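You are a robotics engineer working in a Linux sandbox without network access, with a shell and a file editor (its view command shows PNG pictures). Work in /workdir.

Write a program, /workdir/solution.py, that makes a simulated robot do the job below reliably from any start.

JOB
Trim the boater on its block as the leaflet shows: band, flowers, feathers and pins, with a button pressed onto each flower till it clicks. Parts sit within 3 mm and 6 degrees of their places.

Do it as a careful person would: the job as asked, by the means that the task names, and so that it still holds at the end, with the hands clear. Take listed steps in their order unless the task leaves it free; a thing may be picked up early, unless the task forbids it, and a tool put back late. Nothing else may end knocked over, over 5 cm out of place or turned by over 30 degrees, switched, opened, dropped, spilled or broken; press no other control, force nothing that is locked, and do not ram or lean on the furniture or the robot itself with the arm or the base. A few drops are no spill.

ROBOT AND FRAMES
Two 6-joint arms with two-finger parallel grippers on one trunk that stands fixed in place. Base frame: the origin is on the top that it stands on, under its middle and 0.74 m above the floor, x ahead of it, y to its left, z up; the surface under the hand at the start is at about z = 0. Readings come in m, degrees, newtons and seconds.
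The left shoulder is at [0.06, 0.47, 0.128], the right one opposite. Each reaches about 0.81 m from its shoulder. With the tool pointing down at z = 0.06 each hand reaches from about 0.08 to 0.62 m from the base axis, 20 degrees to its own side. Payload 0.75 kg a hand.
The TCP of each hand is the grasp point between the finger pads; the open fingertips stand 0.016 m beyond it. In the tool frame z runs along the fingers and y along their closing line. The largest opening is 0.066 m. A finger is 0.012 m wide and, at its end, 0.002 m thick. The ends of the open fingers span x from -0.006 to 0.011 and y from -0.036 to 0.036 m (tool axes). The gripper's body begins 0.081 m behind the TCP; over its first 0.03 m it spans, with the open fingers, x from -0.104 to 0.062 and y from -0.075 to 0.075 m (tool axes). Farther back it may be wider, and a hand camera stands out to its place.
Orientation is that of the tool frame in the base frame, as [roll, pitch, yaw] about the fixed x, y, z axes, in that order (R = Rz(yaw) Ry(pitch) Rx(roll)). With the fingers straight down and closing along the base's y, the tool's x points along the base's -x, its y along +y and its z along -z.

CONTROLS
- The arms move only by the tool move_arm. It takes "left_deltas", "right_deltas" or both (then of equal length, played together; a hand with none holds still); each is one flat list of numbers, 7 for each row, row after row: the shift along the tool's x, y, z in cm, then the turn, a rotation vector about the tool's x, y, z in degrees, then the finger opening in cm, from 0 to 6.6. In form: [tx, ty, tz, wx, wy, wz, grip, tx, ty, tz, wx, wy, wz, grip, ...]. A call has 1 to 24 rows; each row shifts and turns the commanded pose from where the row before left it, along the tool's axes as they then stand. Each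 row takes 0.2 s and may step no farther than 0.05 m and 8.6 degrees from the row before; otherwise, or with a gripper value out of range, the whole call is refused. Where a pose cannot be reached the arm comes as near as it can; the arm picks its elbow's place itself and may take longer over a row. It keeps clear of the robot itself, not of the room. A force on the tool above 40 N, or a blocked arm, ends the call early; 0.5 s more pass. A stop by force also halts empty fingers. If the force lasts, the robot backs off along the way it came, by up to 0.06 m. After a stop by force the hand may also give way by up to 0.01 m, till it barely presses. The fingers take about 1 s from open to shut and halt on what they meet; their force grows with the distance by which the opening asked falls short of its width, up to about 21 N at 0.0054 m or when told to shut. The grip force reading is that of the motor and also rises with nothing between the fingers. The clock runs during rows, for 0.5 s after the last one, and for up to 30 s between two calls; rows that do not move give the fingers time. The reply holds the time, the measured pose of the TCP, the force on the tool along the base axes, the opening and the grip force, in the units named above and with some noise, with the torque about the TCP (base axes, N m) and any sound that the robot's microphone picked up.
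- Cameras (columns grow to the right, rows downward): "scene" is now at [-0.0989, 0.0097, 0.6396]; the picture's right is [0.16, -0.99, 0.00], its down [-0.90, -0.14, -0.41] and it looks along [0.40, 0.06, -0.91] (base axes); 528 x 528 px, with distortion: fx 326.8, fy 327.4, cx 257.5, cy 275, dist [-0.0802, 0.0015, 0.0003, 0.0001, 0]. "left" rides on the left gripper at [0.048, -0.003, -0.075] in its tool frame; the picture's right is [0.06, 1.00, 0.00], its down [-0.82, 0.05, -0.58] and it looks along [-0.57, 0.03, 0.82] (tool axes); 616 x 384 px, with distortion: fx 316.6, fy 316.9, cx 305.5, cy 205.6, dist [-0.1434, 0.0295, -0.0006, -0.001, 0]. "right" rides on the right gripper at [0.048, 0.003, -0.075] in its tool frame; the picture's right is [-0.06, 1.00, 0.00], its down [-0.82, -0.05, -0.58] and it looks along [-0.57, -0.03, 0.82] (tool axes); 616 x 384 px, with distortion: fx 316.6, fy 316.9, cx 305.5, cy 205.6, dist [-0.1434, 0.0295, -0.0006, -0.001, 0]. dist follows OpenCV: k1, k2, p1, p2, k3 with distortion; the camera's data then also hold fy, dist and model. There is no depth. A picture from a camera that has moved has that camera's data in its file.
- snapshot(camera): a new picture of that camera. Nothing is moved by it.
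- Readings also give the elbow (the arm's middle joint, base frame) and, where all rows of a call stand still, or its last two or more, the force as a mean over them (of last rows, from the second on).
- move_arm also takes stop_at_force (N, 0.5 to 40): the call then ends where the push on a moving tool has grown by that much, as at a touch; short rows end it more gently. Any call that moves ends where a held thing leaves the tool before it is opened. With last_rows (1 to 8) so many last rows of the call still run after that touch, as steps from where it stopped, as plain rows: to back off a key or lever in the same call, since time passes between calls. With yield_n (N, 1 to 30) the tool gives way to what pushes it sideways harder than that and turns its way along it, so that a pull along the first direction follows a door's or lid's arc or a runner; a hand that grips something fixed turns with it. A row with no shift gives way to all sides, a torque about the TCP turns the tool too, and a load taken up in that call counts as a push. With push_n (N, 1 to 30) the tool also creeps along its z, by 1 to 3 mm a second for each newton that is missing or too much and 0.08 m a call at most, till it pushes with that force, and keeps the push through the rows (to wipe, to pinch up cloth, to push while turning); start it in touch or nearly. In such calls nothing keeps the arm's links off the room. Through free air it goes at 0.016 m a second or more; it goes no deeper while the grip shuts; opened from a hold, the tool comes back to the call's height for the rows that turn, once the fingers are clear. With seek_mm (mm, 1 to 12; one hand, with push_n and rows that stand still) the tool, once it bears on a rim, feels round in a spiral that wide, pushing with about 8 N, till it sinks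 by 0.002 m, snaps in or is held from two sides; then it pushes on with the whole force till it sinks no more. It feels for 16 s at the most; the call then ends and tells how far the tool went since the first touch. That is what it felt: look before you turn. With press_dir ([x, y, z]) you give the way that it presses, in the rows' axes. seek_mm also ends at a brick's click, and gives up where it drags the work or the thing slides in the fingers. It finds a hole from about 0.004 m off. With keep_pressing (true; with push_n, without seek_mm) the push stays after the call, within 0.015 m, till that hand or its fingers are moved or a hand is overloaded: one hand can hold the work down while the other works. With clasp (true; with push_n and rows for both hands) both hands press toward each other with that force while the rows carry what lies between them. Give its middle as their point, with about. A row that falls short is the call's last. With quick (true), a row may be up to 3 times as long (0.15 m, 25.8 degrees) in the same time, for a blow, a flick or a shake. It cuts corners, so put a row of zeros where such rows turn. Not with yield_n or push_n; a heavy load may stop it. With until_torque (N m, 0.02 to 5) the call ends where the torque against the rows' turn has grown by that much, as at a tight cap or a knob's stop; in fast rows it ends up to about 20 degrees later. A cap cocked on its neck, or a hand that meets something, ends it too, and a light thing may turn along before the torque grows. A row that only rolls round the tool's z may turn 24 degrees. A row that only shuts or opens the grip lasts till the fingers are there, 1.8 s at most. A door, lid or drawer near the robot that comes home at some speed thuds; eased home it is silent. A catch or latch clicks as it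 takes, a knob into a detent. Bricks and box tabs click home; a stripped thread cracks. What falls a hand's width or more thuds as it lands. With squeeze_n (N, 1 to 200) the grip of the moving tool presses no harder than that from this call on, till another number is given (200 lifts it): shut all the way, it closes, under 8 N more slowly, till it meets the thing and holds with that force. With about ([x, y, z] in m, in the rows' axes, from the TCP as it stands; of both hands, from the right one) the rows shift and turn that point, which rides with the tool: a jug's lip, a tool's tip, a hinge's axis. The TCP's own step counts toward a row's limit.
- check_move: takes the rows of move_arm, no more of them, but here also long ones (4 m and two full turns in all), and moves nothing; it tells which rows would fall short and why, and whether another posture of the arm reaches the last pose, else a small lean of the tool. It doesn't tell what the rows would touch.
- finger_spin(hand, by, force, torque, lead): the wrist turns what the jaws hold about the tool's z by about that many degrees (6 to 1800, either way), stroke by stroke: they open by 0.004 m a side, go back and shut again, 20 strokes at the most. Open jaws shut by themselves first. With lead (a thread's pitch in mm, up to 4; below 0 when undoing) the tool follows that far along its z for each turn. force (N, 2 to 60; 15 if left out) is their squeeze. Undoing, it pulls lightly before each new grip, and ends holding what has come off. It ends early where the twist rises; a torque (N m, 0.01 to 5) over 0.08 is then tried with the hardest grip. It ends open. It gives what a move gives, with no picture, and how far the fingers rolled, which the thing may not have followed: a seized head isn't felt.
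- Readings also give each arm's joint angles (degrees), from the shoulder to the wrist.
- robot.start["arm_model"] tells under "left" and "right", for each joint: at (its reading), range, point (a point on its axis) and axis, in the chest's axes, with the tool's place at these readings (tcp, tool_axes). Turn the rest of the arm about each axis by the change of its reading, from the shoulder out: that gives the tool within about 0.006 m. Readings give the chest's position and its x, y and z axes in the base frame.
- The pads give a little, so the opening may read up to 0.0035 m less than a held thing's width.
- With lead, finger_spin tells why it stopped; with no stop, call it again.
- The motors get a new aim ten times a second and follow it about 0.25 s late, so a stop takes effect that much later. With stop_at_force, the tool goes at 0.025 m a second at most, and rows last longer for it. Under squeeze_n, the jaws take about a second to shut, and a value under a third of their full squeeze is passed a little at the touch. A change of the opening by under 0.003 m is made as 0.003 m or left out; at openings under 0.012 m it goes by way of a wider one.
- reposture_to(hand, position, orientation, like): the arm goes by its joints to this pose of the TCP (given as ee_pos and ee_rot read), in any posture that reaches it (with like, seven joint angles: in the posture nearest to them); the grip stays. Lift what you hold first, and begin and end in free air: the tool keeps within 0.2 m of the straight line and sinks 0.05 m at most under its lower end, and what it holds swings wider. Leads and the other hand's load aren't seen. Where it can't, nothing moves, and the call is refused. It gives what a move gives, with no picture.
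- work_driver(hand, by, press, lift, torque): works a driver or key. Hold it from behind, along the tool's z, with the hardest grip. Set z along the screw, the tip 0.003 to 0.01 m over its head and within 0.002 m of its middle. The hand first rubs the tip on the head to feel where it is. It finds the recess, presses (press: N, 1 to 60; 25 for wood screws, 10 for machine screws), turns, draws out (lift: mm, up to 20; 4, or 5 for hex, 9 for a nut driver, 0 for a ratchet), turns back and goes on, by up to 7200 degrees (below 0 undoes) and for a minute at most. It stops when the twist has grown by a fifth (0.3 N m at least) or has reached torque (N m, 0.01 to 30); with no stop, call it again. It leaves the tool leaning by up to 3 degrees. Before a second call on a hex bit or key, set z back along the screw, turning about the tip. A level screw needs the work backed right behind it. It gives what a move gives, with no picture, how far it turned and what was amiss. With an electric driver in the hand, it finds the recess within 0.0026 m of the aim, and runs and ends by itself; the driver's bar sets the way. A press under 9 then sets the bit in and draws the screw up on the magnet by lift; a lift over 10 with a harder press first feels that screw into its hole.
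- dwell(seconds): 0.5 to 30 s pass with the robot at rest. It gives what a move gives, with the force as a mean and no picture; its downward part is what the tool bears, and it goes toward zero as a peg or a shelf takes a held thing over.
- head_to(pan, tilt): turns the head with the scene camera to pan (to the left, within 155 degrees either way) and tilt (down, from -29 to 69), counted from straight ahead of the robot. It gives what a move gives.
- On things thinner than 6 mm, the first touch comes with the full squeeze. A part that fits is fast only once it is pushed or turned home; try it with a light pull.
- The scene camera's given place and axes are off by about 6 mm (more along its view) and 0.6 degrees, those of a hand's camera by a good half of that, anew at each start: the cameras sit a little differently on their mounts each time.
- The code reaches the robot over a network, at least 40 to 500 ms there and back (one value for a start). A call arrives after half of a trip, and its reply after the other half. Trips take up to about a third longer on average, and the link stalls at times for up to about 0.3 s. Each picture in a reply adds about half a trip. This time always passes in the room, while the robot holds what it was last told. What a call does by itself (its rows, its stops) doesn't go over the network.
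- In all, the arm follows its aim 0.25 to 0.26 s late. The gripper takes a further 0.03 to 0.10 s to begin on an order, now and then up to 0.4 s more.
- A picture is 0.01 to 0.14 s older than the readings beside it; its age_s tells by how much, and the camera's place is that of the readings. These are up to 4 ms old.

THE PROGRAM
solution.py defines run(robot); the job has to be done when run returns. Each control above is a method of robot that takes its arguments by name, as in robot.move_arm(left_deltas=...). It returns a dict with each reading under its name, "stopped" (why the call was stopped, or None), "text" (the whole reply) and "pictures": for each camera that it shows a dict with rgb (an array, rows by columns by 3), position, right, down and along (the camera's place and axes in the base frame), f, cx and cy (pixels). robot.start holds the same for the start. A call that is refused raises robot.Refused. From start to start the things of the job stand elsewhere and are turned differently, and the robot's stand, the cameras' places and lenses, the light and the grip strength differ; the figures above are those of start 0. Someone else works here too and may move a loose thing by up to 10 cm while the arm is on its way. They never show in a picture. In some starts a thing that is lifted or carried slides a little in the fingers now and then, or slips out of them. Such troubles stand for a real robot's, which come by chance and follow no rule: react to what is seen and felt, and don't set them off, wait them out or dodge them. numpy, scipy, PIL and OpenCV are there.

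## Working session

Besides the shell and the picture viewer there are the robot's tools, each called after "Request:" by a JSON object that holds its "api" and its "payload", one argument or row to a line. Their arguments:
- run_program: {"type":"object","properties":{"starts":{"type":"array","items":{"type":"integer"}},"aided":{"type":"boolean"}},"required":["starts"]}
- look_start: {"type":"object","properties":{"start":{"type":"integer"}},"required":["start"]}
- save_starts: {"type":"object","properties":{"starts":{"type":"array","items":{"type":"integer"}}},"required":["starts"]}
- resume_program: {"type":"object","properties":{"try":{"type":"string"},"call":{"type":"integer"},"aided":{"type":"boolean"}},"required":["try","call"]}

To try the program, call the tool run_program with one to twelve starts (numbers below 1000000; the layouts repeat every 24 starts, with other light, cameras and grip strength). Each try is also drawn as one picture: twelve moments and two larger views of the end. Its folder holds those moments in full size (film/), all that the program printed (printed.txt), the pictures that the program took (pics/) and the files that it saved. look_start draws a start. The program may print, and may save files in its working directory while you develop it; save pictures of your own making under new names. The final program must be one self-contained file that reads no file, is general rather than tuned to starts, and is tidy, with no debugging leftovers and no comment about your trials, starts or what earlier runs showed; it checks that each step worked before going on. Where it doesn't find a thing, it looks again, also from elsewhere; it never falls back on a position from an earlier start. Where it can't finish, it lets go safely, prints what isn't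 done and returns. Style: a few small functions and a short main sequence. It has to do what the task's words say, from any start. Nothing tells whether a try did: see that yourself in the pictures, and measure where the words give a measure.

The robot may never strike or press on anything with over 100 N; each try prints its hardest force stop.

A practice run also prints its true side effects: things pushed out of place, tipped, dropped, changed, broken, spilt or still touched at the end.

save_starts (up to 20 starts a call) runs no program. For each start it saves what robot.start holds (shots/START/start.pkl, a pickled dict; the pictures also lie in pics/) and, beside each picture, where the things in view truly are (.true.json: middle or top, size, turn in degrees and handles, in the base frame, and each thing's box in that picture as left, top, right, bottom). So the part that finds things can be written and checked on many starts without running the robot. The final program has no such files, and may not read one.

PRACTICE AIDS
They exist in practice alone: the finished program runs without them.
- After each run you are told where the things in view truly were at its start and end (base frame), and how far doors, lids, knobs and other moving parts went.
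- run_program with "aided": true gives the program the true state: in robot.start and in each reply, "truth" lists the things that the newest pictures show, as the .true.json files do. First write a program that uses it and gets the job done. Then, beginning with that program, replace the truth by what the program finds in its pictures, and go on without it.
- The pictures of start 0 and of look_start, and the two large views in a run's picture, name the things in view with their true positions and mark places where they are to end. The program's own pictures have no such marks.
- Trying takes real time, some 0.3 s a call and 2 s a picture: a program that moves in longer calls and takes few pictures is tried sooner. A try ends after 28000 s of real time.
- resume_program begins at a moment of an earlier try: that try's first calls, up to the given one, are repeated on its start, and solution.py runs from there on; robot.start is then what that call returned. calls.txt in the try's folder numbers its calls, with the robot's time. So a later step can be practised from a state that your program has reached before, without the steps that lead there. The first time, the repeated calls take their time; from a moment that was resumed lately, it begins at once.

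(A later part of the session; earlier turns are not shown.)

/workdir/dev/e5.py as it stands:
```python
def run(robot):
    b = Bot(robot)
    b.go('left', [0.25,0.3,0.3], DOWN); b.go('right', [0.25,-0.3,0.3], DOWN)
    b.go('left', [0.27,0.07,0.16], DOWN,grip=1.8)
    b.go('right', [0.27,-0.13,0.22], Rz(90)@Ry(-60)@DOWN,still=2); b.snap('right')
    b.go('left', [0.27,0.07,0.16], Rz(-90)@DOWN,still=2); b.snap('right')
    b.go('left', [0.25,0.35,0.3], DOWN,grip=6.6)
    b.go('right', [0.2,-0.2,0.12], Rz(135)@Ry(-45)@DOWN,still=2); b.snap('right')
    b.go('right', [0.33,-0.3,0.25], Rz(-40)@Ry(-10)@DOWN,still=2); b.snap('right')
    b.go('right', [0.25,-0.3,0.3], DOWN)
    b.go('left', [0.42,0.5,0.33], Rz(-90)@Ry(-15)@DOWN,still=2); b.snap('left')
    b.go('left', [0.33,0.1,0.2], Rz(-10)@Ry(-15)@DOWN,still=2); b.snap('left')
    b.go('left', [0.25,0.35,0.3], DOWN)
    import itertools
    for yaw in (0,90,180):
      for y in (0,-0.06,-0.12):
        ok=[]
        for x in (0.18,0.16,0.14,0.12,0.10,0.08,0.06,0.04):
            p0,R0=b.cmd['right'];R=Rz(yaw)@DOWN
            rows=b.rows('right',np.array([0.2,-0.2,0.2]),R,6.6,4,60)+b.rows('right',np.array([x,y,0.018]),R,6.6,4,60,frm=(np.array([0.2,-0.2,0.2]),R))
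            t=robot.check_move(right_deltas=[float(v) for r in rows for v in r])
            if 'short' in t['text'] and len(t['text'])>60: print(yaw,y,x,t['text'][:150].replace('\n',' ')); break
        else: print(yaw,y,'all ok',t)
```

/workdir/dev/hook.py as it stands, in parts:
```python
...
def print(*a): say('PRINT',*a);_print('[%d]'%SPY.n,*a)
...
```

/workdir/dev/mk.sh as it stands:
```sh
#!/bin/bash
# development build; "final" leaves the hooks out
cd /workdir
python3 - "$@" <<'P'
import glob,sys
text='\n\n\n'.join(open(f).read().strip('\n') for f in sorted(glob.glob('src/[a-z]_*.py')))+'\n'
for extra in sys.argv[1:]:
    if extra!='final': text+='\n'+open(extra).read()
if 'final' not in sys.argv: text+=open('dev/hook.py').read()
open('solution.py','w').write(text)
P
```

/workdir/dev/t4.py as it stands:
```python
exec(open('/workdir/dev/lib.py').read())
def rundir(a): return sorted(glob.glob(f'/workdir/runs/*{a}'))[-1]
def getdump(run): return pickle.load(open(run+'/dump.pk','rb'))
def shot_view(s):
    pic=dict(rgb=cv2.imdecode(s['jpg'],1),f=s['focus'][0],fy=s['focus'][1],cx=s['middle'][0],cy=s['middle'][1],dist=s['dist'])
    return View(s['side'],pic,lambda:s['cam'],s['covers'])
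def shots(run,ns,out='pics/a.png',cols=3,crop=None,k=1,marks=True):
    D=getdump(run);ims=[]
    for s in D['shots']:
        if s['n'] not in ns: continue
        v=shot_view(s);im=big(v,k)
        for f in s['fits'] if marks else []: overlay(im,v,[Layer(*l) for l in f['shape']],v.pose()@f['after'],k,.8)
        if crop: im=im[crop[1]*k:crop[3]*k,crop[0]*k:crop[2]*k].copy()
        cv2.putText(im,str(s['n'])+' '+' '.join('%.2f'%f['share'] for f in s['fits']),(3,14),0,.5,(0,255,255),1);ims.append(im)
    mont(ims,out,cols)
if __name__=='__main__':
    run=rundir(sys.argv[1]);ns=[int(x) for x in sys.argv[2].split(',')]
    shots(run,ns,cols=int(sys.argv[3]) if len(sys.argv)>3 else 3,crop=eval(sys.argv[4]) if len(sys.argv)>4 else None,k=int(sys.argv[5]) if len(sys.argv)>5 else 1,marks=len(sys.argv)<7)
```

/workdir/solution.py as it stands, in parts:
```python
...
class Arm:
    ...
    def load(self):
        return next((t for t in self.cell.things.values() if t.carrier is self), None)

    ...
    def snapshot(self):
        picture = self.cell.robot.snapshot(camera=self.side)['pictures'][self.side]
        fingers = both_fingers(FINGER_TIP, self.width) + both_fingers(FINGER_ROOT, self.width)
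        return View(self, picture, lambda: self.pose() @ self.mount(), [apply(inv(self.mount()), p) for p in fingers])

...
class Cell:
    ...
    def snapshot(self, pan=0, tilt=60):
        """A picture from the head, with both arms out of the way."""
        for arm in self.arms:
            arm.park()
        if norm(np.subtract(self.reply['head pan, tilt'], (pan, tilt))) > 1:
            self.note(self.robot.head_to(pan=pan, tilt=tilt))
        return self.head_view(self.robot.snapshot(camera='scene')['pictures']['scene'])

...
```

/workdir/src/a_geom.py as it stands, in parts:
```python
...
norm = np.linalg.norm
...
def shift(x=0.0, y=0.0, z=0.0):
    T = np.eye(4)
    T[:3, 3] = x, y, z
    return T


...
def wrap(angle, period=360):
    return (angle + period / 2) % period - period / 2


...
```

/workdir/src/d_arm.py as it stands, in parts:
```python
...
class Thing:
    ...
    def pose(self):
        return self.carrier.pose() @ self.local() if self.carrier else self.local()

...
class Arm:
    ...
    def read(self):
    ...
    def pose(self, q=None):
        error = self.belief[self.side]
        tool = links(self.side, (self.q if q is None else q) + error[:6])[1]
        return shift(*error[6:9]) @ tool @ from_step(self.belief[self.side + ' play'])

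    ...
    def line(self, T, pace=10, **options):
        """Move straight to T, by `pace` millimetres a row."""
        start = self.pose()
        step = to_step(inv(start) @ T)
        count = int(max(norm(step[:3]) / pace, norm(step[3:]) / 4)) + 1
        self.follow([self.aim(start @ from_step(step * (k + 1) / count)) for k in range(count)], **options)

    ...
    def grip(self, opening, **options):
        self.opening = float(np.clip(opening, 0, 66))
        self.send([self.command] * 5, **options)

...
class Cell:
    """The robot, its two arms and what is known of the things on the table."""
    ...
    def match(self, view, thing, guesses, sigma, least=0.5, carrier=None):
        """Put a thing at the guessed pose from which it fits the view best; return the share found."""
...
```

View /workdir/pics/a.png

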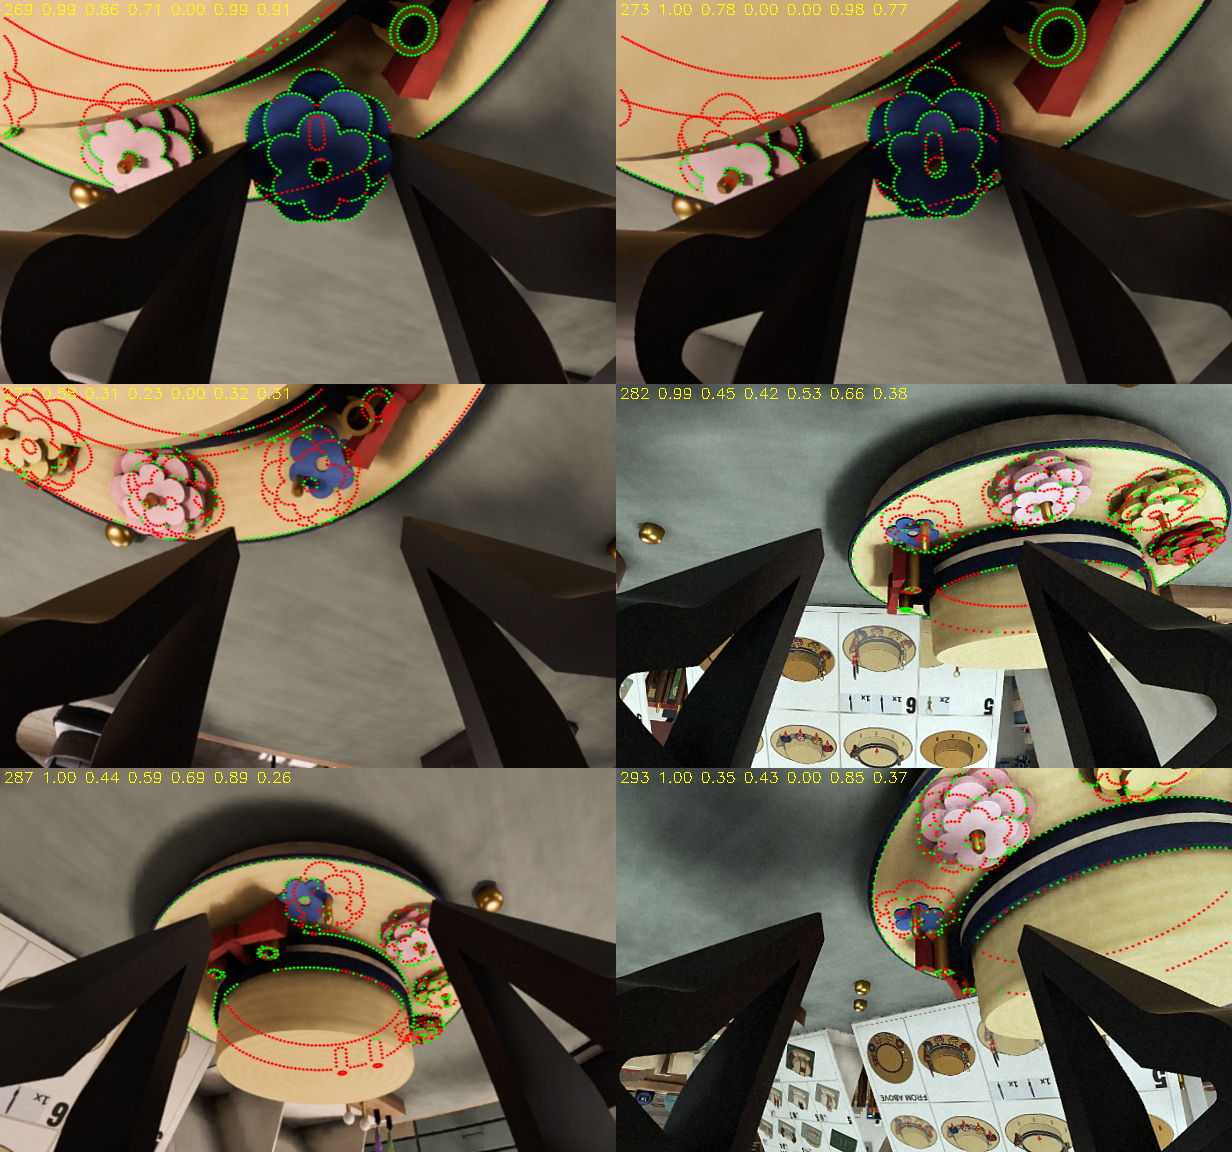

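```bash
cd /workdir && ls runs | sed -E 's/_start.*//' | uniq -c | tail -22 | tr '\n' ' '; cat > dev/p2.py <<'P'
import pickle,glob,re,sys,numpy as np
rows=[]
for run in sorted(sum([glob.glob('/workdir/runs/%s_*'%a) for a in sys.argv[1].split(',')],[])):
    try: L=open(run+'/log.txt').read().split('\n')
    except: continue
    holds=[]
    for l in L:
        m=re.match(r'\[(\d+)\]\s+hold (\w) .* (\S+)\((\S+)\) (\w+) flower \[(.*?)\] yaw (\S+) tilt (\S+).*in hand \[(.*?)\] w(\S+)',l)
        if m: holds.append(m)
        elif 'GRIP' in l: holds=[];grip=l.split()[-2]
        m=re.match(r'\[(\d+)\]\s+rest (\S+)\((\S+)\).* (\S+)\((\S+)\) (\w+) flower \[(.*?)\] .*off \[(.*?)\]',l)
        if m and len(holds)>=4:
            a,b=holds[-2:];ha,hb=[np.array(x[9].split(),float) for x in (a,b)]
            rows.append((run[-12:],int(m[1]),m[6],a[2],grip,float(a[10]),float(b[10])-float(a[10]),np.hypot(*(hb-ha)[3:5]),float(b[3]),float(m[2]),float(m[3]),float(m[4]),np.array(m[8].split(),float)));holds=[]
print(len(rows))
dw=np.array([r[6] for r in rows]);t=np.array([r[7] for r in rows])
print('dw pct',np.percentile(dw,[0,2,5,10,25,50,75,100]).round(1),'tilt',np.percentile(t,[50,75,90,95,98,100]).round(1))
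for r in rows:
    if r[6]<-1.3 or r[7]>3 or r[11]<.6 or np.linalg.norm(r[12][:2])>2 or abs(r[12][5])>5: print(*r[:5],'w %.1f dw %.1f tilt %.1f share %.2f | hat %.2f(%.1f) rest %.2f'%r[5:12],r[12])
P
python3 dev/p2.py 030,031,032,033,034,035,036,037,039,040,042; python3 dev/t4.py 042_start307 269,273 2 "(240,60,400,240)" 4 n
```

```text
      1 021       4 022       1 023       1 024       1 025       4 026       8 027       8 028       2 029      10 030      10 031      10 032      10 033       8 034       8 035       1 036      10 037       1 038       1 039       8 040       1 041      10 042 264
dw pct [-3.8 -0.4 -0.3 -0.2  0.   0.   0.   4.9] tilt [ 0.5  2.1  4.6  5.8  8.1 14.6]
030_start100 191 yellow l 0 w 40.5 dw 0.0 tilt 1.1 share 0.75 | hat 1.00(0.5) rest 0.99 [ 0.  -0.1  1.5 -1.8  0.2 57.3]
030_start100 393 yellow l 0 w 41.5 dw -0.4 tilt 5.3 share 0.76 | hat 1.00(0.5) rest 0.96 [-0.2  0.6  0.7 -2.2 -0.4 56.5]
030_start110 232 pink r 0 w 37.8 dw 1.1 tilt 4.7 share 0.67 | hat 1.00(0.2) rest 0.98 [-0.5  0.2  0.5 -0.5 -1.2 -0.1]
030_start110 271 blue r 0 w 38.1 dw 0.0 tilt 0.9 share 0.79 | hat 0.98(0.5) rest 1.00 [-0.5 -0.4  1.2 -0.3  0.6 59. ]
030_start111 133 red l 0 w 38.5 dw 0.0 tilt 0.1 share 0.97 | hat 1.00(0.3) rest 0.96 [-0.4  0.8  0.9 -0.1  0.6 60.2]
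030_start111 175 yellow r 0 w 39.2 dw 0.0 tilt 0.3 share 0.90 | hat 0.99(1.1) rest 0.98 [ 0.1  0.1  1.1  0.3 -0.3 59.7]
030_start111 216 pink l 0 w 38.5 dw 0.0 tilt 3.7 share 0.92 | hat 0.94(0.3) rest 1.00 [ 0.2  0.5  1.  -0.1  0.9 -0.2]
030_start111 253 blue r 0 w 37.0 dw 0.4 tilt 2.1 share 0.83 | hat 1.00(1.2) rest 0.99 [-0.5  0.3  1.2  0.   0.4 59.5]
030_start111 299 red l 0 w 39.6 dw 0.0 tilt 0.1 share 0.97 | hat 0.98(0.4) rest 0.97 [-0.1  0.7  1.3 -0.2  0.5 60.3]
030_start112 104 red l 0 w 38.5 dw -0.2 tilt 0.5 share 0.91 | hat 0.97(0.7) rest 0.97 [ 0.2  0.3  1.1  0.1 -0.4 59.6]
030_start112 216 blue r 1 w 40.9 dw 0.0 tilt 0.1 share 0.91 | hat 1.00(0.3) rest 0.97 [-0.4  0.2  0.8 -0.3 -0.4 59.6]
030_start113 139 red l 0 w 42.1 dw 0.0 tilt 0.2 share 0.98 | hat 1.00(0.4) rest 0.97 [-0.2  0.2  1.2 -0.4  0.3 59.8]
030_start113 177 yellow r 0 w 39.1 dw 0.0 tilt 0.3 share 0.91 | hat 0.96(0.5) rest 0.97 [ 0.1 -0.1  1.   0.5  0.  60. ]
030_start114 218 pink r 0 w 37.4 dw 0.3 tilt 2.5 share 0.75 | hat 1.00(0.3) rest 0.97 [-0.1  0.2  1.  -0.9 -0.6 60.4]
030_start114 249 blue r 0 w 39.4 dw 0.0 tilt 0.4 share 0.80 | hat 1.00(0.2) rest 1.00 [-0.9  0.5  1.2 -0.6  0.1 58.7]
030_start115 185 red l 5 w 38.3 dw 0.0 tilt 0.2 share 0.92 | hat 0.97(0.5) rest 0.98 [-0.  -0.   1.5 -1.8 -0.2 59.3]
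030_start115 261 pink r 0 w 42.6 dw 0.0 tilt 0.2 share 0.93 | hat 0.97(0.5) rest 0.97 [ 0.1  0.2  1.1 -0.1  1.4 60.9]
/030_start58 186 pink r 0 w 42.6 dw -0.3 tilt 4.7 share 0.77 | hat 0.90(0.7) rest 0.82 [ 0.3  0.4  3.6 -0.9 -2.3  0.9]
031_start111 219 pink l 0 w 39.6 dw 0.0 tilt 1.9 share 0.95 | hat 0.94(0.2) rest 0.98 [ 0.   0.3  0.9  0.2  1.  59.6]
031_start113 239 blue r 0 w 40.0 dw -0.2 tilt 2.6 share 0.81 | hat 1.00(0.3) rest 0.98 [-1.1  0.6  0.9 -0.6 -0.3 -6.5]
031_start113 270 blue r 1 w 39.1 dw 0.5 tilt 3.9 share 0.90 | hat 1.00(0.8) rest 0.99 [-0.8  0.4  0.4  0.  -0.4 -0. ]
031_start118 105 red l 0 w 39.5 dw 0.0 tilt 0.4 share 0.91 | hat 1.00(0.7) rest 0.97 [ 0.6 -0.1  0.9  0.2 -0.4 60.6]
031_start118 281 blue r 0 w 40.0 dw 2.0 tilt 7.3 share 0.63 | hat 0.96(0.6) rest 0.98 [-0.5  0.2  1.2 -0.8 -0.5 60.5]
031_start119 137 red r 0 w 38.6 dw -0.4 tilt 1.2 share 0.94 | hat 0.97(0.3) rest 0.97 [ 0.5  0.2  1.2 -0.  -0.6 59.7]
031_start120 104 red l 1 w 42.6 dw 0.0 tilt 9.2 share 0.89 | hat 1.00(0.3) rest 0.98 [-0.4  0.3  0.6 -0.3 -0.2  1.3]
031_start120 168 pink r 0 w 38.9 dw 0.8 tilt 3.4 share 0.70 | hat 1.00(0.2) rest 0.98 [-0.3  0.4  0.8 -0.5 -0.7 -0.5]
031_start122 209 pink r 0 w 42.3 dw 0.0 tilt 0.5 share 0.91 | hat 0.93(0.2) rest 0.92 [-0.2  0.4  1.5  0.1  0.9 60.7]
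031_start122 242 blue r 5 w 42.3 dw -0.2 tilt 0.2 share 0.96 | hat 1.00(0.5) rest 0.99 [-0.1  0.6  1.7 -2.1 -0.7 59.7]
031_start123 113 red r 0 w 41.8 dw 0.0 tilt 2.2 share 0.99 | hat 0.99(0.3) rest 0.94 [-0.2  0.2  1.1 -0.1  0.5 59.3]
031_start123 218 blue r 0 w 39.4 dw -0.2 tilt 0.6 share 0.84 | hat 0.98(0.4) rest 0.99 [-0.2  0.2  1.5 -0.3  0.3 59.2]
/031_start58 106 red l 1 w 39.9 dw 0.0 tilt 0.6 share 0.81 | hat 0.97(0.6) rest 0.94 [ 0.1  0.1  1.3 -0.7  0.1 60.4]
/031_start58 147 yellow r 0 w 42.0 dw 0.0 tilt 5.6 share 0.74 | hat 1.00(0.5) rest 0.88 [ 0.2  0.4  0.7 -1.7 -1.5  0.9]
/031_start58 217 blue r 1 w 39.6 dw 0.0 tilt 0.9 share 0.89 | hat 1.00(0.5) rest 0.94 [-0.3  0.1  0.9 -0.6 -0.1 59.2]
/031_start58 315 yellow l 0 w 41.4 dw 0.0 tilt 0.1 share 0.78 | hat 1.00(0.3) rest 0.90 [-0.2  0.1  1.2 -2.  -1.2 60.4]
032_start123 120 red r 0 w 41.1 dw -0.2 tilt 0.3 share 0.98 | hat 1.00(0.5) rest 0.97 [ 0.1  0.3  1.1  0.1  0.7 59. ]
032_start123 222 blue r 1 w 41.8 dw 0.0 tilt 8.4 share 0.81 | hat 1.00(0.3) rest 0.99 [-0.4  0.6  0.9 -0.3 -0.1 63.2]
032_start124 103 red l 1 w 40.0 dw 0.0 tilt 5.0 share 0.86 | hat 0.98(0.3) rest 0.83 [-0.5  0.2  0.3 -1.1 -1.5 -0.4]
032_start124 198 pink l 0 w 42.0 dw -0.2 tilt 0.6 share 0.73 | hat 1.00(0.5) rest 0.93 [-0.3  0.6  1.4 -1.2 -0.3 59.2]
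032_start126 131 red r 0 w 42.3 dw 0.0 tilt 4.5 share 0.71 | hat 1.00(0.4) rest 0.98 [-0.2  0.6  0.9 -1.   0.1 56.1]
032_start126 277 blue r 5 w 38.9 dw 0.0 tilt 1.4 share 0.92 | hat 1.00(0.3) rest 0.99 [-0.3 -0.3  1.4 -0.8 -0.4 59.4]
032_start127 225 pink r 0 w 40.0 dw 0.0 tilt 0.2 share 0.96 | hat 0.95(0.3) rest 0.95 [ 0.   0.5  0.9  0.2  0.6 59.3]
032_start128 105 red l 0 w 40.1 dw 0.0 tilt 4.7 share 0.73 | hat 0.99(0.3) rest 0.96 [-0.4  0.5  1.  -0.7  0.2 59.3]
032_start128 205 pink r 0 w 42.8 dw -0.3 tilt 0.2 share 0.74 | hat 1.00(0.7) rest 0.98 [-0.3 -0.1  1.2 -0.5 -1.  59.5]
032_start128 244 blue r 1 w 41.5 dw 0.0 tilt 3.1 share 0.86 | hat 1.00(0.2) rest 0.97 [-0.5 -0.2  0.9  0.  -0.5  1.7]
032_start130 103 red l 1 w 42.3 dw 0.0 tilt 0.5 share 0.83 | hat 0.99(0.5) rest 0.95 [-0.   0.   1.1 -0.5  0.1 60.1]
032_start130 238 pink r 0 w 39.0 dw 4.2 tilt 7.5 share 0.91 | hat 1.00(0.8) rest 0.97 [-0.6 -0.1  0.4 -0.3 -1.3 -1.3]
032_start130 419 yellow l 0 w 42.0 dw 0.0 tilt 0.7 share 0.93 | hat 0.98(0.5) rest 0.97 [-0.6 -0.3  0.7  0.3 -0.7 59.5]
032_start131 232 blue r 0 w 41.8 dw 0.0 tilt 0.6 share 0.87 | hat 0.94(0.4) rest 1.00 [ 0.2  0.5  1.3 -0.2  0.7 60.8]
/032_start58 102 red l 1 w 42.0 dw 0.3 tilt 4.6 share 0.56 | hat 0.97(0.4) rest 0.98 [-0.1  0.5  0.6 -0.6 -0.3  1.3]
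/032_start58 178 pink r 0 w 40.5 dw 0.9 tilt 1.6 share 0.76 | hat 1.00(0.6) rest 0.90 [-0.2  0.2  1.2 -2.5 -0.5 63.6]
/032_start58 209 pink r 0 w 40.2 dw 0.0 tilt 5.0 share 0.76 | hat 1.00(0.3) rest 0.90 [-0.4  0.   0.9 -2.4 -0.5 60. ]
/032_start58 245 blue r 1 w 39.6 dw 0.6 tilt 1.6 share 0.51 | hat 1.00(0.4) rest 0.96 [-0.2  0.1  1.  -0.4 -0.1 59.5]
/032_start58 284 red l 1 w 39.9 dw 0.0 tilt 3.1 share 0.89 | hat 0.99(0.2) rest 0.93 [-0.5  0.4  0.7 -0.7  0.  59.3]
033_start200 107 blue l 0 w 40.2 dw 0.0 tilt 0.1 share 0.93 | hat 0.99(0.2) rest 0.99 [ 0.2 -0.   0.9  0.2 -0.6 60.4]
033_start205 129 blue r 0 w 42.0 dw 0.0 tilt 1.0 share 0.81 | hat 0.94(0.2) rest 1.00 [-0.5 -0.   1.1 -1.   0.1 61.5]
035_start210 360 yellow r 0 w 41.0 dw 0.0 tilt 0.4 share 0.77 | hat 1.00(0.5) rest 0.93 [-0.1  0.2  0.7 -3.  -0.8 59.2]
035_start211 353 yellow r 1 w 42.0 dw 0.0 tilt 3.0 share 0.77 | hat 1.00(0.3) rest 0.86 [-0.3  0.2  0.9 -0.9 -1.8  1.7]
035_start213 284 red l 0 w 39.3 dw 0.0 tilt 0.5 share 0.95 | hat 0.96(0.3) rest 0.98 [ 0.3  0.2  1.1 -0.3 -0.3 60.8]
035_start214 173 red r 0 w 41.2 dw 0.0 tilt 7.5 share 0.91 | hat 1.00(0.3) rest 0.96 [ 0.4 -0.4  0.5  0.3 -0.1 -0.9]
035_start214 243 yellow l 0 w 40.5 dw 0.0 tilt 0.3 share 0.95 | hat 1.00(0.2) rest 0.95 [-0.   0.2  0.8 -1.3  0.2 59.9]
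035_start214 310 pink r 0 w 39.2 dw -0.1 tilt 1.2 share 0.82 | hat 1.00(0.3) rest 0.98 [-0.2  0.4  0.8 -0.9 -0.5 61.3]
035_start214 405 blue r 0 w 42.7 dw -0.2 tilt 2.2 share 0.82 | hat 0.98(0.2) rest 0.99 [-1.   0.1  0.8 -0.3 -0.2 61.7]
035_start215 486 pink r 0 w 39.3 dw 1.0 tilt 0.0 share 0.34 | hat 1.00(0.2) rest 0.39 [ 0.  0. -0. -0. -0. 48.]
035_start215 598 blue r 1 w 42.6 dw -0.4 tilt 14.6 share 0.90 | hat 0.88(0.4) rest 0.96 [-0.3  0.6  0.9 -0.5 -0.4 62.6]
035_start216 168 red l 5 w 41.4 dw 0.0 tilt 0.4 share 0.97 | hat 1.00(0.8) rest 0.98 [-0.1  0.5  1.2 -1.   0.2 60.3]
035_start216 388 blue r 0 w 40.3 dw 0.0 tilt 2.7 share 0.91 | hat 0.96(0.6) rest 0.97 [-0.1  0.2  0.9 -0.2 -0.5 58.6]
035_start217 174 red r 0 w 42.1 dw 0.0 tilt 0.2 share 0.88 | hat 0.99(0.3) rest 0.97 [ 0.1 -0.2  1.   0.  -0.4 59.3]
037_start132 136 yellow r 0 w 41.1 dw 0.0 tilt 0.5 share 0.90 | hat 0.94(0.4) rest 0.95 [ 0.2  0.4  1.5  0.8  0.4 59.4]
037_start132 167 pink r 0 w 42.2 dw 0.0 tilt 4.6 share 0.90 | hat 0.96(0.2) rest 0.95 [-0.   0.6  1.2 -0.2  0.9  2.2]
037_start133 140 red r 0 w 40.6 dw 0.4 tilt 1.8 share 0.79 | hat 1.00(0.4) rest 0.99 [ 0.1 -0.3  1.4 -1.5 -0.  57.7]
037_start133 174 yellow r 0 w 42.6 dw 0.0 tilt 4.4 share 0.76 | hat 1.00(0.4) rest 0.97 [ 0.3  0.6  0.6 -2.2 -1.8 -3. ]
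037_start133 206 yellow r 0 w 41.0 dw 0.0 tilt 0.7 share 0.77 | hat 1.00(0.2) rest 0.98 [ 0.1  0.5  1.1 -2.5  0.5 59. ]
037_start133 239 pink r 0 w 41.9 dw 0.0 tilt 0.1 share 0.80 | hat 1.00(0.3) rest 0.98 [-0.2  0.5  1.1 -1.4 -0.3 59.7]
037_start133 271 blue r 0 w 42.2 dw -1.6 tilt 4.0 share 0.78 | hat 0.99(0.7) rest 0.98 [-0.8  0.6  0.9 -1.2 -1.5 -2.2]
037_start134 138 red l 1 w 41.8 dw 0.0 tilt 6.5 share 0.80 | hat 0.97(0.4) rest 0.87 [-0.3  0.4  0.6 -0.8 -0.5 59.2]
037_start134 173 yellow r 0 w 42.3 dw 0.0 tilt 1.3 share 0.92 | hat 1.00(0.2) rest 0.93 [ 0.3 -0.3  0.8  0.6 -0.9 59.7]
037_start134 245 blue r 0 w 38.1 dw -0.2 tilt 1.6 share 0.86 | hat 0.94(0.5) rest 0.96 [ 0.1 -0.5  1.5 -0.1 -0.2 60. ]
037_start135 263 blue r 1 w 42.6 dw 0.0 tilt 8.5 share 0.90 | hat 1.00(0.3) rest 0.97 [-0.7  0.7  0.5 -0.1 -0.5  0.2]
037_start136 164 pink r 0 w 40.5 dw 0.0 tilt 1.0 share 0.94 | hat 0.95(0.3) rest 0.98 [-0.3  0.3  1.3 -0.2  0.9 59.6]
037_start136 197 blue r 0 w 40.1 dw 0.0 tilt 0.3 share 0.93 | hat 0.92(0.6) rest 0.98 [-0.1  0.1  1.4 -0.6 -0.2 59.5]
037_start137 243 blue r 0 w 42.4 dw 0.6 tilt 5.3 share 0.69 | hat 0.99(0.4) rest 0.97 [-0.7  0.1  1.1 -1.  -0.1 55.2]
037_start139 222 red l 0 w 41.3 dw 0.1 tilt 4.7 share 0.70 | hat 0.99(0.4) rest 0.99 [-0.3  0.7  0.9 -1.  -0.1  1.5]
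037_start139 291 pink r 0 w 40.3 dw 0.0 tilt 0.3 share 0.91 | hat 0.94(0.4) rest 0.97 [-0.4  0.2  1.5 -0.1  0.7 60.6]
037_start139 323 blue r 0 w 40.6 dw 0.0 tilt 0.2 share 0.90 | hat 0.95(0.2) rest 0.98 [ 0.2  0.5  1.3 -0.9 -0.2 60.4]
037_start139 406 red l 1 w 40.0 dw 0.0 tilt 1.4 share 0.57 | hat 1.00(0.3) rest 0.86 [-0.3  0.6  0.5 -1.2 -0.2 61.3]
037_start140 131 red l 0 w 42.8 dw 0.0 tilt 4.0 share 0.75 | hat 0.99(0.3) rest 0.98 [-0.1 -0.2  1.2 -0.6 -0.7 -0.2]
037_start140 204 pink l 0 w 39.4 dw 0.2 tilt 6.0 share 0.90 | hat 0.98(0.3) rest 0.98 [ 0.2  0.4  0.9  0.5  1.2 59.1]
037_start140 240 blue r 0 w 42.8 dw 0.0 tilt 0.3 share 0.94 | hat 0.95(0.1) rest 0.98 [ 0.1  0.3  1.1 -0.4 -0.1 59.6]
037_start141 146 yellow r 0 w 42.0 dw -0.3 tilt 2.9 share 0.90 | hat 1.00(0.2) rest 0.96 [-0.3  0.   1.5 -0.1 -0.  10.4]
037_start141 180 yellow r 0 w 41.8 dw 0.0 tilt 8.3 share 0.93 | hat 1.00(0.1) rest 0.97 [-0.3  0.5  0.7 -0.6  0.1  0.9]
037_start141 244 blue r 0 w 40.1 dw 0.0 tilt 2.5 share 0.78 | hat 1.00(0.5) rest 0.98 [-0.7  0.3  0.8 -0.6 -0.2 60.8]
040_start221 195 red r 0 w 39.8 dw 0.0 tilt 1.9 share 0.88 | hat 0.96(1.0) rest 0.27 [ -0.  -0.   0.  -0.   0. -12.]
040_start221 260 red l 2 w 42.5 dw 0.0 tilt 4.0 share 0.91 | hat 0.99(0.3) rest 0.92 [-0.3  0.4  0.4 -0.1 -0.4  0.6]
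040_start221 406 pink r 0 w 40.5 dw 0.0 tilt 6.1 share 0.77 | hat 1.00(0.7) rest 0.97 [-0.3  0.2  0.9 -0.  -0.5 -2.9]
040_start222 235 pink r 0 w 40.5 dw 0.0 tilt 5.4 share 0.74 | hat 0.99(0.2) rest 0.99 [-0.3  0.4  0.9 -0.6 -0.7 -1.1]
040_start222 468 blue r 0 w 42.5 dw 0.0 tilt 0.6 share 0.83 | hat 0.80(1.6) rest 1.00 [-1.2  2.  -3.2  1.3  1.1 -0.6]
040_start223 463 blue r 0 w 42.9 dw -0.3 tilt 4.9 share 0.74 | hat 0.98(0.2) rest 0.99 [-0.8  0.2  1.  -0.7 -0.1 -1. ]
040_start225 304 pink r 0 w 41.8 dw 0.0 tilt 4.2 share 0.81 | hat 1.00(0.4) rest 0.98 [-0.3  0.2  0.5  0.1 -1.   0.8]
040_start225 373 blue r 1 w 41.1 dw 0.0 tilt 10.5 share 0.93 | hat 1.00(0.2) rest 0.97 [-0.3  0.   0.9 -0.1 -0.3 -0.7]
040_start227 298 pink r 2 w 40.0 dw 4.3 tilt 0.0 share 0.42 | hat 1.00(0.7) rest 0.92 [-0.1  0.6  0.8 -0.5 -0.9 10.1]
042_start301 236 blue r 0 w 42.6 dw 0.2 tilt 3.7 share 0.87 | hat 1.00(0.1) rest 1.00 [-0.5  0.6  1.2 -0.8 -0.2 -5.1]
042_start302 148 red l 1 w 42.1 dw 0.0 tilt 5.0 share 0.80 | hat 0.99(0.1) rest 0.86 [-0.3  0.7  0.4 -1.5 -1.6 -1.4]
042_start305 258 blue r 0 w 38.2 dw 2.0 tilt 4.5 share 0.72 | hat 0.98(0.7) rest 0.98 [-0.7  0.1  1.  -0.   0.  -1.6]
042_start306 175 yellow r 0 w 38.7 dw 0.0 tilt 3.4 share 0.87 | hat 0.97(0.4) rest 0.92 [ 0.1 -0.1  0.9  0.6  0.5 -0.5]
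042_start307 214 yellow r 0 w 39.2 dw 0.2 tilt 4.4 share 0.94 | hat 0.94(0.8) rest 0.93 [-0.4 -0.   1.1  0.4  0.3  0.2]
042_start307 277 blue r 0 w 40.8 dw -3.8 tilt 2.7 share 0.77 | hat 0.58(3.9) rest 0.31 [ -0.  -0.   0.   0.   0. -12.]
042_start308 203 pink l 0 w 38.8 dw 0.4 tilt 5.8 share 0.96 | hat 0.97(0.2) rest 0.95 [ 0.4  0.4  1.  -0.6  1.5 -0.8]
042_start308 248 blue r 0 w 42.6 dw -2.4 tilt 3.0 share 0.77 | hat 1.00(0.8) rest 0.98 [ -0.7  -0.1   1.1  -0.4  -1.3 -11.3]
042_start309 147 yellow r 0 w 41.2 dw -0.4 tilt 6.0 share 0.96 | hat 1.00(0.4) rest 0.93 [-0.1  0.3  1.1 -0.2  0.2  5.5]
042_start309 229 blue r 0 w 42.2 dw -0.2 tilt 5.2 share 0.97 | hat 0.92(0.7) rest 0.99 [-0.1 -0.3  1.3 -0.  -0.3  0.6]
```

View /workdir/pics/a.png

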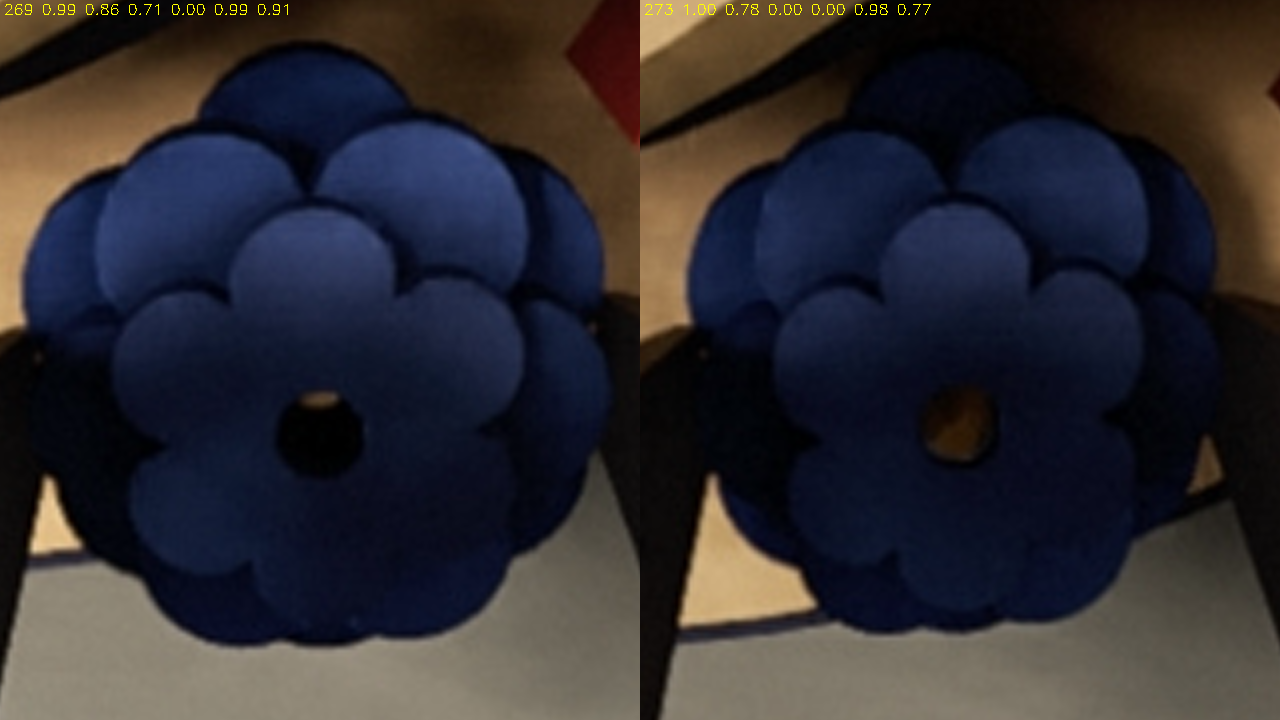

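```bash
cd /workdir && cat > dev/j2.py <<'P'
import numpy as np
def run(robot):
    r=robot.start;s='right';key=s+'_deltas'
    def show(o,tag=''):
        T=o.get('truth') or []
        print(tag,np.round(np.multiply(o.get(s+'_ee_pos',[0]),1e3),1),o.get(s+'_wrist_force'),o.get(s+'_gripper_width'),o.get(s+'_grip_force'),o.get('heard') or '',*['%s %.1f,%.1f,%.1f y%.0f t%.0f'%(t['name'][:1],*np.multiply(t['centre'],1e3),t['yaw'],t['tilt']) for t in T if 'blue felt' in t['name'] or 'boater' in t['name']])
    def go(w,n=1,**k): show(robot.move_arm(**{key:[0,0,0,0,0,0,w/10]*n},**k),'w%s'%w)
    show(robot.snapshot(camera=s))
    go(0)
    for w in (40,43,46,49): go(w);show(robot.snapshot(camera=s))
    go(49,3)
    show(robot.move_arm(**{key:[0,0,-.4,0,0,0,4.9]*3}))
    show(robot.move_arm(**{key:[0,0,-1.5,0,0,0,4.9]*3}));show(robot.snapshot(camera=s))
P
cp dev/j2.py solution.py
```

```text
(no output)
```

Request:
{"api": "resume_program", "payload": {
  "try": "042_start307",
  "call": 273,
  "aided": true
}}

```text
start 307: the program ran to its end; ended at 608 s after 14 calls; force stops 0; side effects: none; picture: runs/043_start307/film.png
truly, at the start (base frame, m): navy hat band middle [0.275, 0.395, 0.013], turned -70.0 degrees; green feather middle [0.433, 0.386, 0.07], turned -90.0 degrees; pearl hat pin middle [0.431, 0.286, 0.038], turned -90.0 degrees; purple feather middle [0.433, 0.336, 0.07], turned -90.0 degrees; pearl hat pin middle [0.431, 0.236, 0.038], turned -90.0 degrees; red felt flower middle [0.045, -0.115, 0.006], turned 106.0 degrees; yellow felt flower middle [0.429, -0.132, 0.006], turned -88.0 degrees; pink felt flower middle [0.102, -0.251, 0.006], turned 29.0 degrees; blue felt flower middle [0.282, -0.175, 0.006], turned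 -7.0 degrees; gilt press button middle [0.193, 0.015, 0.007], turned -53.0 degrees; gilt press button middle [0.39, -0.234, 0.007], turned -68.0 degrees; gilt press button middle [0.336, -0.29, 0.007], turned -115.0 degrees; gilt press button middle [0.433, -0.284, 0.007], turned 1.0 degrees; plain boater middle [0.342, 0.02, 0.055], turned -90.0 degrees; feather holder middle [0.431, 0.311, 0.014], turned -90.0 degrees; leaflet middle [0.589, -0.16, 0.133], turned -90.0 degrees
truly, at the end (base frame, m): navy hat band middle [0.341, 0.015, 0.038], turned -90.0 degrees; green feather middle [0.433, 0.386, 0.07], turned -90.0 degrees; pearl hat pin middle [0.431, 0.286, 0.038], turned -90.0 degrees; purple feather middle [0.433, 0.336, 0.07], turned -90.0 degrees; pearl hat pin middle [0.431, 0.236, 0.038], turned -90.0 degrees; red felt flower middle [0.281, 0.108, 0.031], turned -150.0 degrees; yellow felt flower middle [0.246, 0.053, 0.031], turned -30.0 degrees; pink felt flower middle [0.246, -0.015, 0.031], turned 90.0 degrees; blue felt flower middle [0.281, -0.07, 0.031], turned 31.0 degrees; gilt press button middle [0.193, 0.015, 0.007], turned -53.0 degrees; gilt press button middle [0.39, -0.234, 0.007], turned -68.0 degrees; gilt press button middle [0.336, -0.29, 0.007], turned -115.0 degrees; gilt press button middle [0.433, -0.284, 0.007], turned 1.0 degrees; plain boater middle [0.342, 0.019, 0.055], turned -90.0 degrees; leaflet middle [0.589, -0.16, 0.133], turned -90.0 degrees; short brim piece middle [0.34, -0.39, 0.012], turned 90.0 degrees
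 [0.] None None None  b 281.0,-70.0,37.0 y31 t2 p 342.0,19.0,55.0 y-90 t0
w0 [276.8 -69.6  52.9] [-1.9, -2.8, 1.1] 0.037 3.9  b 281.0,-70.0,37.0 y31 t2 p 342.0,19.0,55.0 y-90 t0
w40 [276.4 -70.9  52.3] [-2.9, -2.3, 1.4] 0.0402 0.0  b 281.0,-70.0,31.0 y31 t0 p 342.0,19.0,55.0 y-90 t0
 [0.] None None None  b 281.0,-70.0,31.0 y31 t0 p 342.0,19.0,55.0 y-90 t0
w43 [276.4 -70.8  52.4] [-1.0, -1.0, -0.7] 0.0432 0.0  b 281.0,-70.0,31.0 y31 t0 p 342.0,19.0,55.0 y-90 t0
 [0.] None None None  b 281.0,-70.0,31.0 y31 t0 p 342.0,19.0,55.0 y-90 t0
w46 [276.5 -70.8  52.5] [-1.2, -0.7, 0.5] 0.0462 0.0  b 281.0,-70.0,31.0 y31 t0 p 342.0,19.0,55.0 y-90 t0
 [0.] None None None  b 281.0,-70.0,31.0 y31 t0 p 342.0,19.0,55.0 y-90 t0
w49 [276.5 -70.8  52.5] [0.2, 1.1, 0.5] 0.0492 0.1  b 281.0,-70.0,31.0 y31 t0 p 342.0,19.0,55.0 y-90 t0
 [0.] None None None  b 281.0,-70.0,31.0 y31 t0 p 342.0,19.0,55.0 y-90 t0
w49 [276.5 -70.8  52.5] [0.3, -0.4, 1.1] 0.0492 0.0  b 281.0,-70.0,31.0 y31 t0 p 342.0,19.0,55.0 y-90 t0
 [274.9 -73.4  55.1] [-1.9, -2.7, -3.3] 0.0492 0.1  b 281.0,-70.0,31.0 y31 t0 p 342.0,19.0,55.0 y-90 t0
 [276.8 -74.7  95.1] [-0.4, 2.0, -4.6] 0.0492 0.1  b 281.0,-70.0,31.0 y31 t0 p 342.0,19.0,55.0 y-90 t0
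 [0.] None None None  b 281.0,-70.0,31.0 y31 t0 p 342.0,19.0,55.0 y-90 t0
```

```bash
cd /workdir && python3 - <<'P'
import pickle
d=pickle.load(open('/workdir/runs/042_start307/dump.pk','rb'))
for n,name,kw,o in d['log']:
    if 274<=n<=276: print(n,[round(x,3) for x in kw['right_deltas']])
s=open('dev/j2.py').read()
i=s.index("    show(robot.snapshot(camera=s))\n    go(0)")
open('solution.py','w').write(s[:i]+"""    go(49,5);show(robot.snapshot(camera=s))
    show(robot.move_arm(**{key:%r}));show(robot.snapshot(camera=s))
    show(robot.move_arm(**{key:%r}));show(robot.snapshot(camera=s))
"""%tuple([kw['right_deltas'] for n,name,kw,o in d['log'] if n in (275,276)]))
P
```

```text
274 [0.0, -0.0, -0.0, -0.0, 0.0, -0.0, 4.9, 0.0, 0.0, 0.0, -0.0, 0.0, -0.0, 4.9, 0.0, 0.0, 0.0, -0.0, 0.0, -0.0, 4.9, 0.0, 0.0, 0.0, -0.0, 0.0, -0.0, 4.9, 0.0, 0.0, 0.0, -0.0, 0.0, -0.0, 4.9]
275 [0.052, -0.15, -1.094, 0.096, 0.285, 0.042, 4.9, 0.12, -0.116, -0.837, 0.364, 0.609, -0.052, 4.9, -0.005, -0.006, -0.336, -0.0, -0.0, -0.01, 4.9]
276 [-0.088, 0.056, -1.087, -0.413, -0.599, -0.082, 4.9, -0.022, -0.022, -1.259, -0.001, -0.001, -0.038, 4.9, -0.022, -0.021, -1.258, -0.001, -0.001, -0.038, 4.9, -0.023, -0.021, -1.257, -0.001, -0.001, -0.038, 4.9, 0.0, -0.0, 0.0, 0.0, 0.0, -0.0, 4.9, -0.0, 0.0, 0.0, 0.0, 0.0, -0.0, 4.9]
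```

Request:
{"api": "resume_program", "payload": {
  "try": "042_start307",
  "call": 273,
  "aided": true
}}

```text
start 307: the program ran to its end; ended at 599 s after 6 calls; force stops 0; side effects: none; picture: runs/044_start307/film.png
truly, at the start (base frame, m): navy hat band middle [0.275, 0.395, 0.013], turned -70.0 degrees; green feather middle [0.433, 0.386, 0.07], turned -90.0 degrees; pearl hat pin middle [0.431, 0.286, 0.038], turned -90.0 degrees; purple feather middle [0.433, 0.336, 0.07], turned -90.0 degrees; pearl hat pin middle [0.431, 0.236, 0.038], turned -90.0 degrees; red felt flower middle [0.045, -0.115, 0.006], turned 106.0 degrees; yellow felt flower middle [0.429, -0.132, 0.006], turned -88.0 degrees; pink felt flower middle [0.102, -0.251, 0.006], turned 29.0 degrees; blue felt flower middle [0.282, -0.175, 0.006], turned -7.0 degrees; gilt press button middle [0.193, 0.015, 0.007], turned -53.0 degrees; gilt press button middle [0.39, -0.234, 0.007], turned -68.0 degrees; gilt press button middle [0.336, -0.29, 0.007], turned -115.0 degrees; gilt press button middle [0.433, -0.284, 0.007], turned 1.0 degrees; plain boater middle [0.342, 0.02, 0.055], turned -90.0 degrees; feather holder middle [0.431, 0.311, 0.014], turned -90.0 degrees; leaflet middle [0.589, -0.16, 0.133], turned -90.0 degrees
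truly, at the end (base frame, m): navy hat band middle [0.341, 0.015, 0.038], turned -90.0 degrees; green feather middle [0.433, 0.386, 0.07], turned -90.0 degrees; pearl hat pin middle [0.431, 0.286, 0.038], turned -90.0 degrees; purple feather middle [0.433, 0.336, 0.07], turned -90.0 degrees; pearl hat pin middle [0.431, 0.236, 0.038], turned -90.0 degrees; red felt flower middle [0.281, 0.108, 0.031], turned -150.0 degrees; yellow felt flower middle [0.246, 0.053, 0.031], turned -30.0 degrees; pink felt flower middle [0.246, -0.015, 0.031], turned 90.0 degrees; blue felt flower middle [0.281, -0.069, 0.031], turned 32.0 degrees; gilt press button middle [0.193, 0.015, 0.007], turned -53.0 degrees; gilt press button middle [0.39, -0.234, 0.007], turned -68.0 degrees; gilt press button middle [0.336, -0.29, 0.007], turned -115.0 degrees; gilt press button middle [0.433, -0.284, 0.007], turned 1.0 degrees; plain boater middle [0.342, 0.019, 0.055], turned -90.0 degrees; leaflet middle [0.589, -0.16, 0.133], turned -90.0 degrees; short brim piece middle [0.34, -0.39, 0.012], turned 90.0 degrees
w49 [275.8 -71.2  51.3] [-2.9, -6.3, -0.6] 0.0488 0.1  b 281.0,-69.0,31.0 y32 t0 p 342.0,19.0,55.0 y-90 t0
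 [0.] None None None  b 281.0,-69.0,31.0 y32 t0 p 342.0,19.0,55.0 y-90 t0
 [275.8 -72.   60.8] [1.5, 2.9, -5.1] 0.0488 0.0  b 281.0,-69.0,31.0 y32 t0 p 342.0,19.0,55.0 y-90 t0
 [0.] None None None  b 281.0,-69.0,31.0 y32 t0 p 342.0,19.0,55.0 y-90 t0
 [277.7 -71.5 108.9] [0.3, 1.3, -4.8] 0.0488 0.0  b 281.0,-69.0,31.0 y32 t0 p 342.0,19.0,55.0 y-90 t0
 [0.] None None None  b 281.0,-69.0,31.0 y32 t0 p 342.0,19.0,55.0 y-90 t0
```

```bash
cd /workdir && cat > dev/j3.py <<'P'
def run(robot):
    cell=Cell(robot);arm=min(cell.arms,key=lambda a:a.pose()[2,3]);R=np.random.default_rng(SEED)
    robot.snapshot(camera=arm.side)
    def state():
        t=[t for t in cell.reply['truth'] if COLOUR+' felt' in t['name']][0]
        return np.r_[np.multiply(t['centre'],1e3),t['yaw'],t['tilt']]
    arm.opening=0;arm.grip(0);up=arm.pose();s0=state();low=shift(0,0,31-s0[2]-.3)@up
    arm.grip(40);arm.grip(43);arm.grip(50);out=[]
    for k in range(N):
        for _ in range(2): arm.line(low,3)
        sq=SQ[k%len(SQ)];arm.grip(0,squeeze_n=sq);w0=arm.width;a=state()
        arm.line(shift(*R.normal(0,LAT,2),LIFT)@arm.pose(),3,push=0);w1=arm.width;b=state()
        if EASE: arm.grip(arm.width+3.1)
        arm.grip(min(54,w1+12));c=state()
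        big=norm(c[:2]-s0[:2])>2.5 or abs(c[2]-31)>1.5
        out.append('%d:%.0f/%.0f z%.0f y%+.0f%+.0f%s'%(sq,w0,w1,b[2],wrap(b[3]-a[3]),wrap(c[3]-b[3]),' JOLT %s %s %s'%(a,b,c) if big else ''))
        if big or abs(wrap(c[3]-s0[3],60))>20: break
    print(' | '.join(out))
SEED=0;COLOUR='blue';N=45;SQ=(3,6,10);LAT=.7;LIFT=7;EASE=False
P
dev/mk.sh dev/j3.py
```

```text
(no output)
```

Request:
{"api": "resume_program", "payload": {
  "try": "042_start307",
  "call": 273,
  "aided": true
}}

```text
start 307: the program ran to its end; ended at 652 s after 28 calls; force stops 0; side effects: none; picture: runs/045_start307/film.png
truly, at the start (base frame, m): navy hat band middle [0.275, 0.395, 0.013], turned -70.0 degrees; green feather middle [0.433, 0.386, 0.07], turned -90.0 degrees; pearl hat pin middle [0.431, 0.286, 0.038], turned -90.0 degrees; purple feather middle [0.433, 0.336, 0.07], turned -90.0 degrees; pearl hat pin middle [0.431, 0.236, 0.038], turned -90.0 degrees; red felt flower middle [0.045, -0.115, 0.006], turned 106.0 degrees; yellow felt flower middle [0.429, -0.132, 0.006], turned -88.0 degrees; pink felt flower middle [0.102, -0.251, 0.006], turned 29.0 degrees; blue felt flower middle [0.282, -0.175, 0.006], turned -7.0 degrees; gilt press button middle [0.193, 0.015, 0.007], turned -53.0 degrees; gilt press button middle [0.39, -0.234, 0.007], turned -68.0 degrees; gilt press button middle [0.336, -0.29, 0.007], turned -115.0 degrees; gilt press button middle [0.433, -0.284, 0.007], turned 1.0 degrees; plain boater middle [0.342, 0.02, 0.055], turned -90.0 degrees; feather holder middle [0.431, 0.311, 0.014], turned -90.0 degrees; leaflet middle [0.589, -0.16, 0.133], turned -90.0 degrees
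truly, at the end (base frame, m): navy hat band middle [0.343, 0.016, 0.038], turned -89.0 degrees; green feather middle [0.433, 0.386, 0.07], turned -90.0 degrees; pearl hat pin middle [0.431, 0.286, 0.038], turned -90.0 degrees; purple feather middle [0.433, 0.336, 0.07], turned -90.0 degrees; pearl hat pin middle [0.431, 0.236, 0.038], turned -90.0 degrees; red felt flower middle [0.278, 0.106, 0.031], turned -148.0 degrees; yellow felt flower middle [0.244, 0.05, 0.031], turned -32.0 degrees; pink felt flower middle [0.248, -0.019, 0.031], turned 92.0 degrees; blue felt flower middle [0.285, -0.072, 0.031], turned -51.0 degrees; gilt press button middle [0.193, 0.015, 0.007], turned -53.0 degrees; gilt press button middle [0.39, -0.234, 0.007], turned -68.0 degrees; gilt press button middle [0.336, -0.29, 0.007], turned -115.0 degrees; gilt press button middle [0.433, -0.284, 0.007], turned 1.0 degrees; long brim piece middle [0.34, -0.47, 0.012], turned 0.0 degrees; short brim piece middle [0.34, -0.55, 0.012], turned 90.0 degrees; short brim piece middle [0.34, -0.39, 0.012], turned 90.0 degrees
[25] 3:41/41 z36 y+0-1 | 6:37/37 z36 y+0+0 | 10:36/36 z34 y+0+0 | 3:38/38 z35 y+0-84
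[28] Traceback (most recent call last):
  File "solution.py", line 2058, in run
    if spy.truth: CELL.snapshot();judge()
                                  ~~~~~^^
  File "solution.py", line 2043, in judge
    hat=true(CELL['hat'])
             ~~~~^^^^^^^
  File "solution.py", line 776, in __getitem__
    return self.things[name]
           ~~~~~~~~~~~^^^^^^
KeyError: 'hat'

[28] calls 28 pictures 1 time 650.8 cpu 0 MB 99
```

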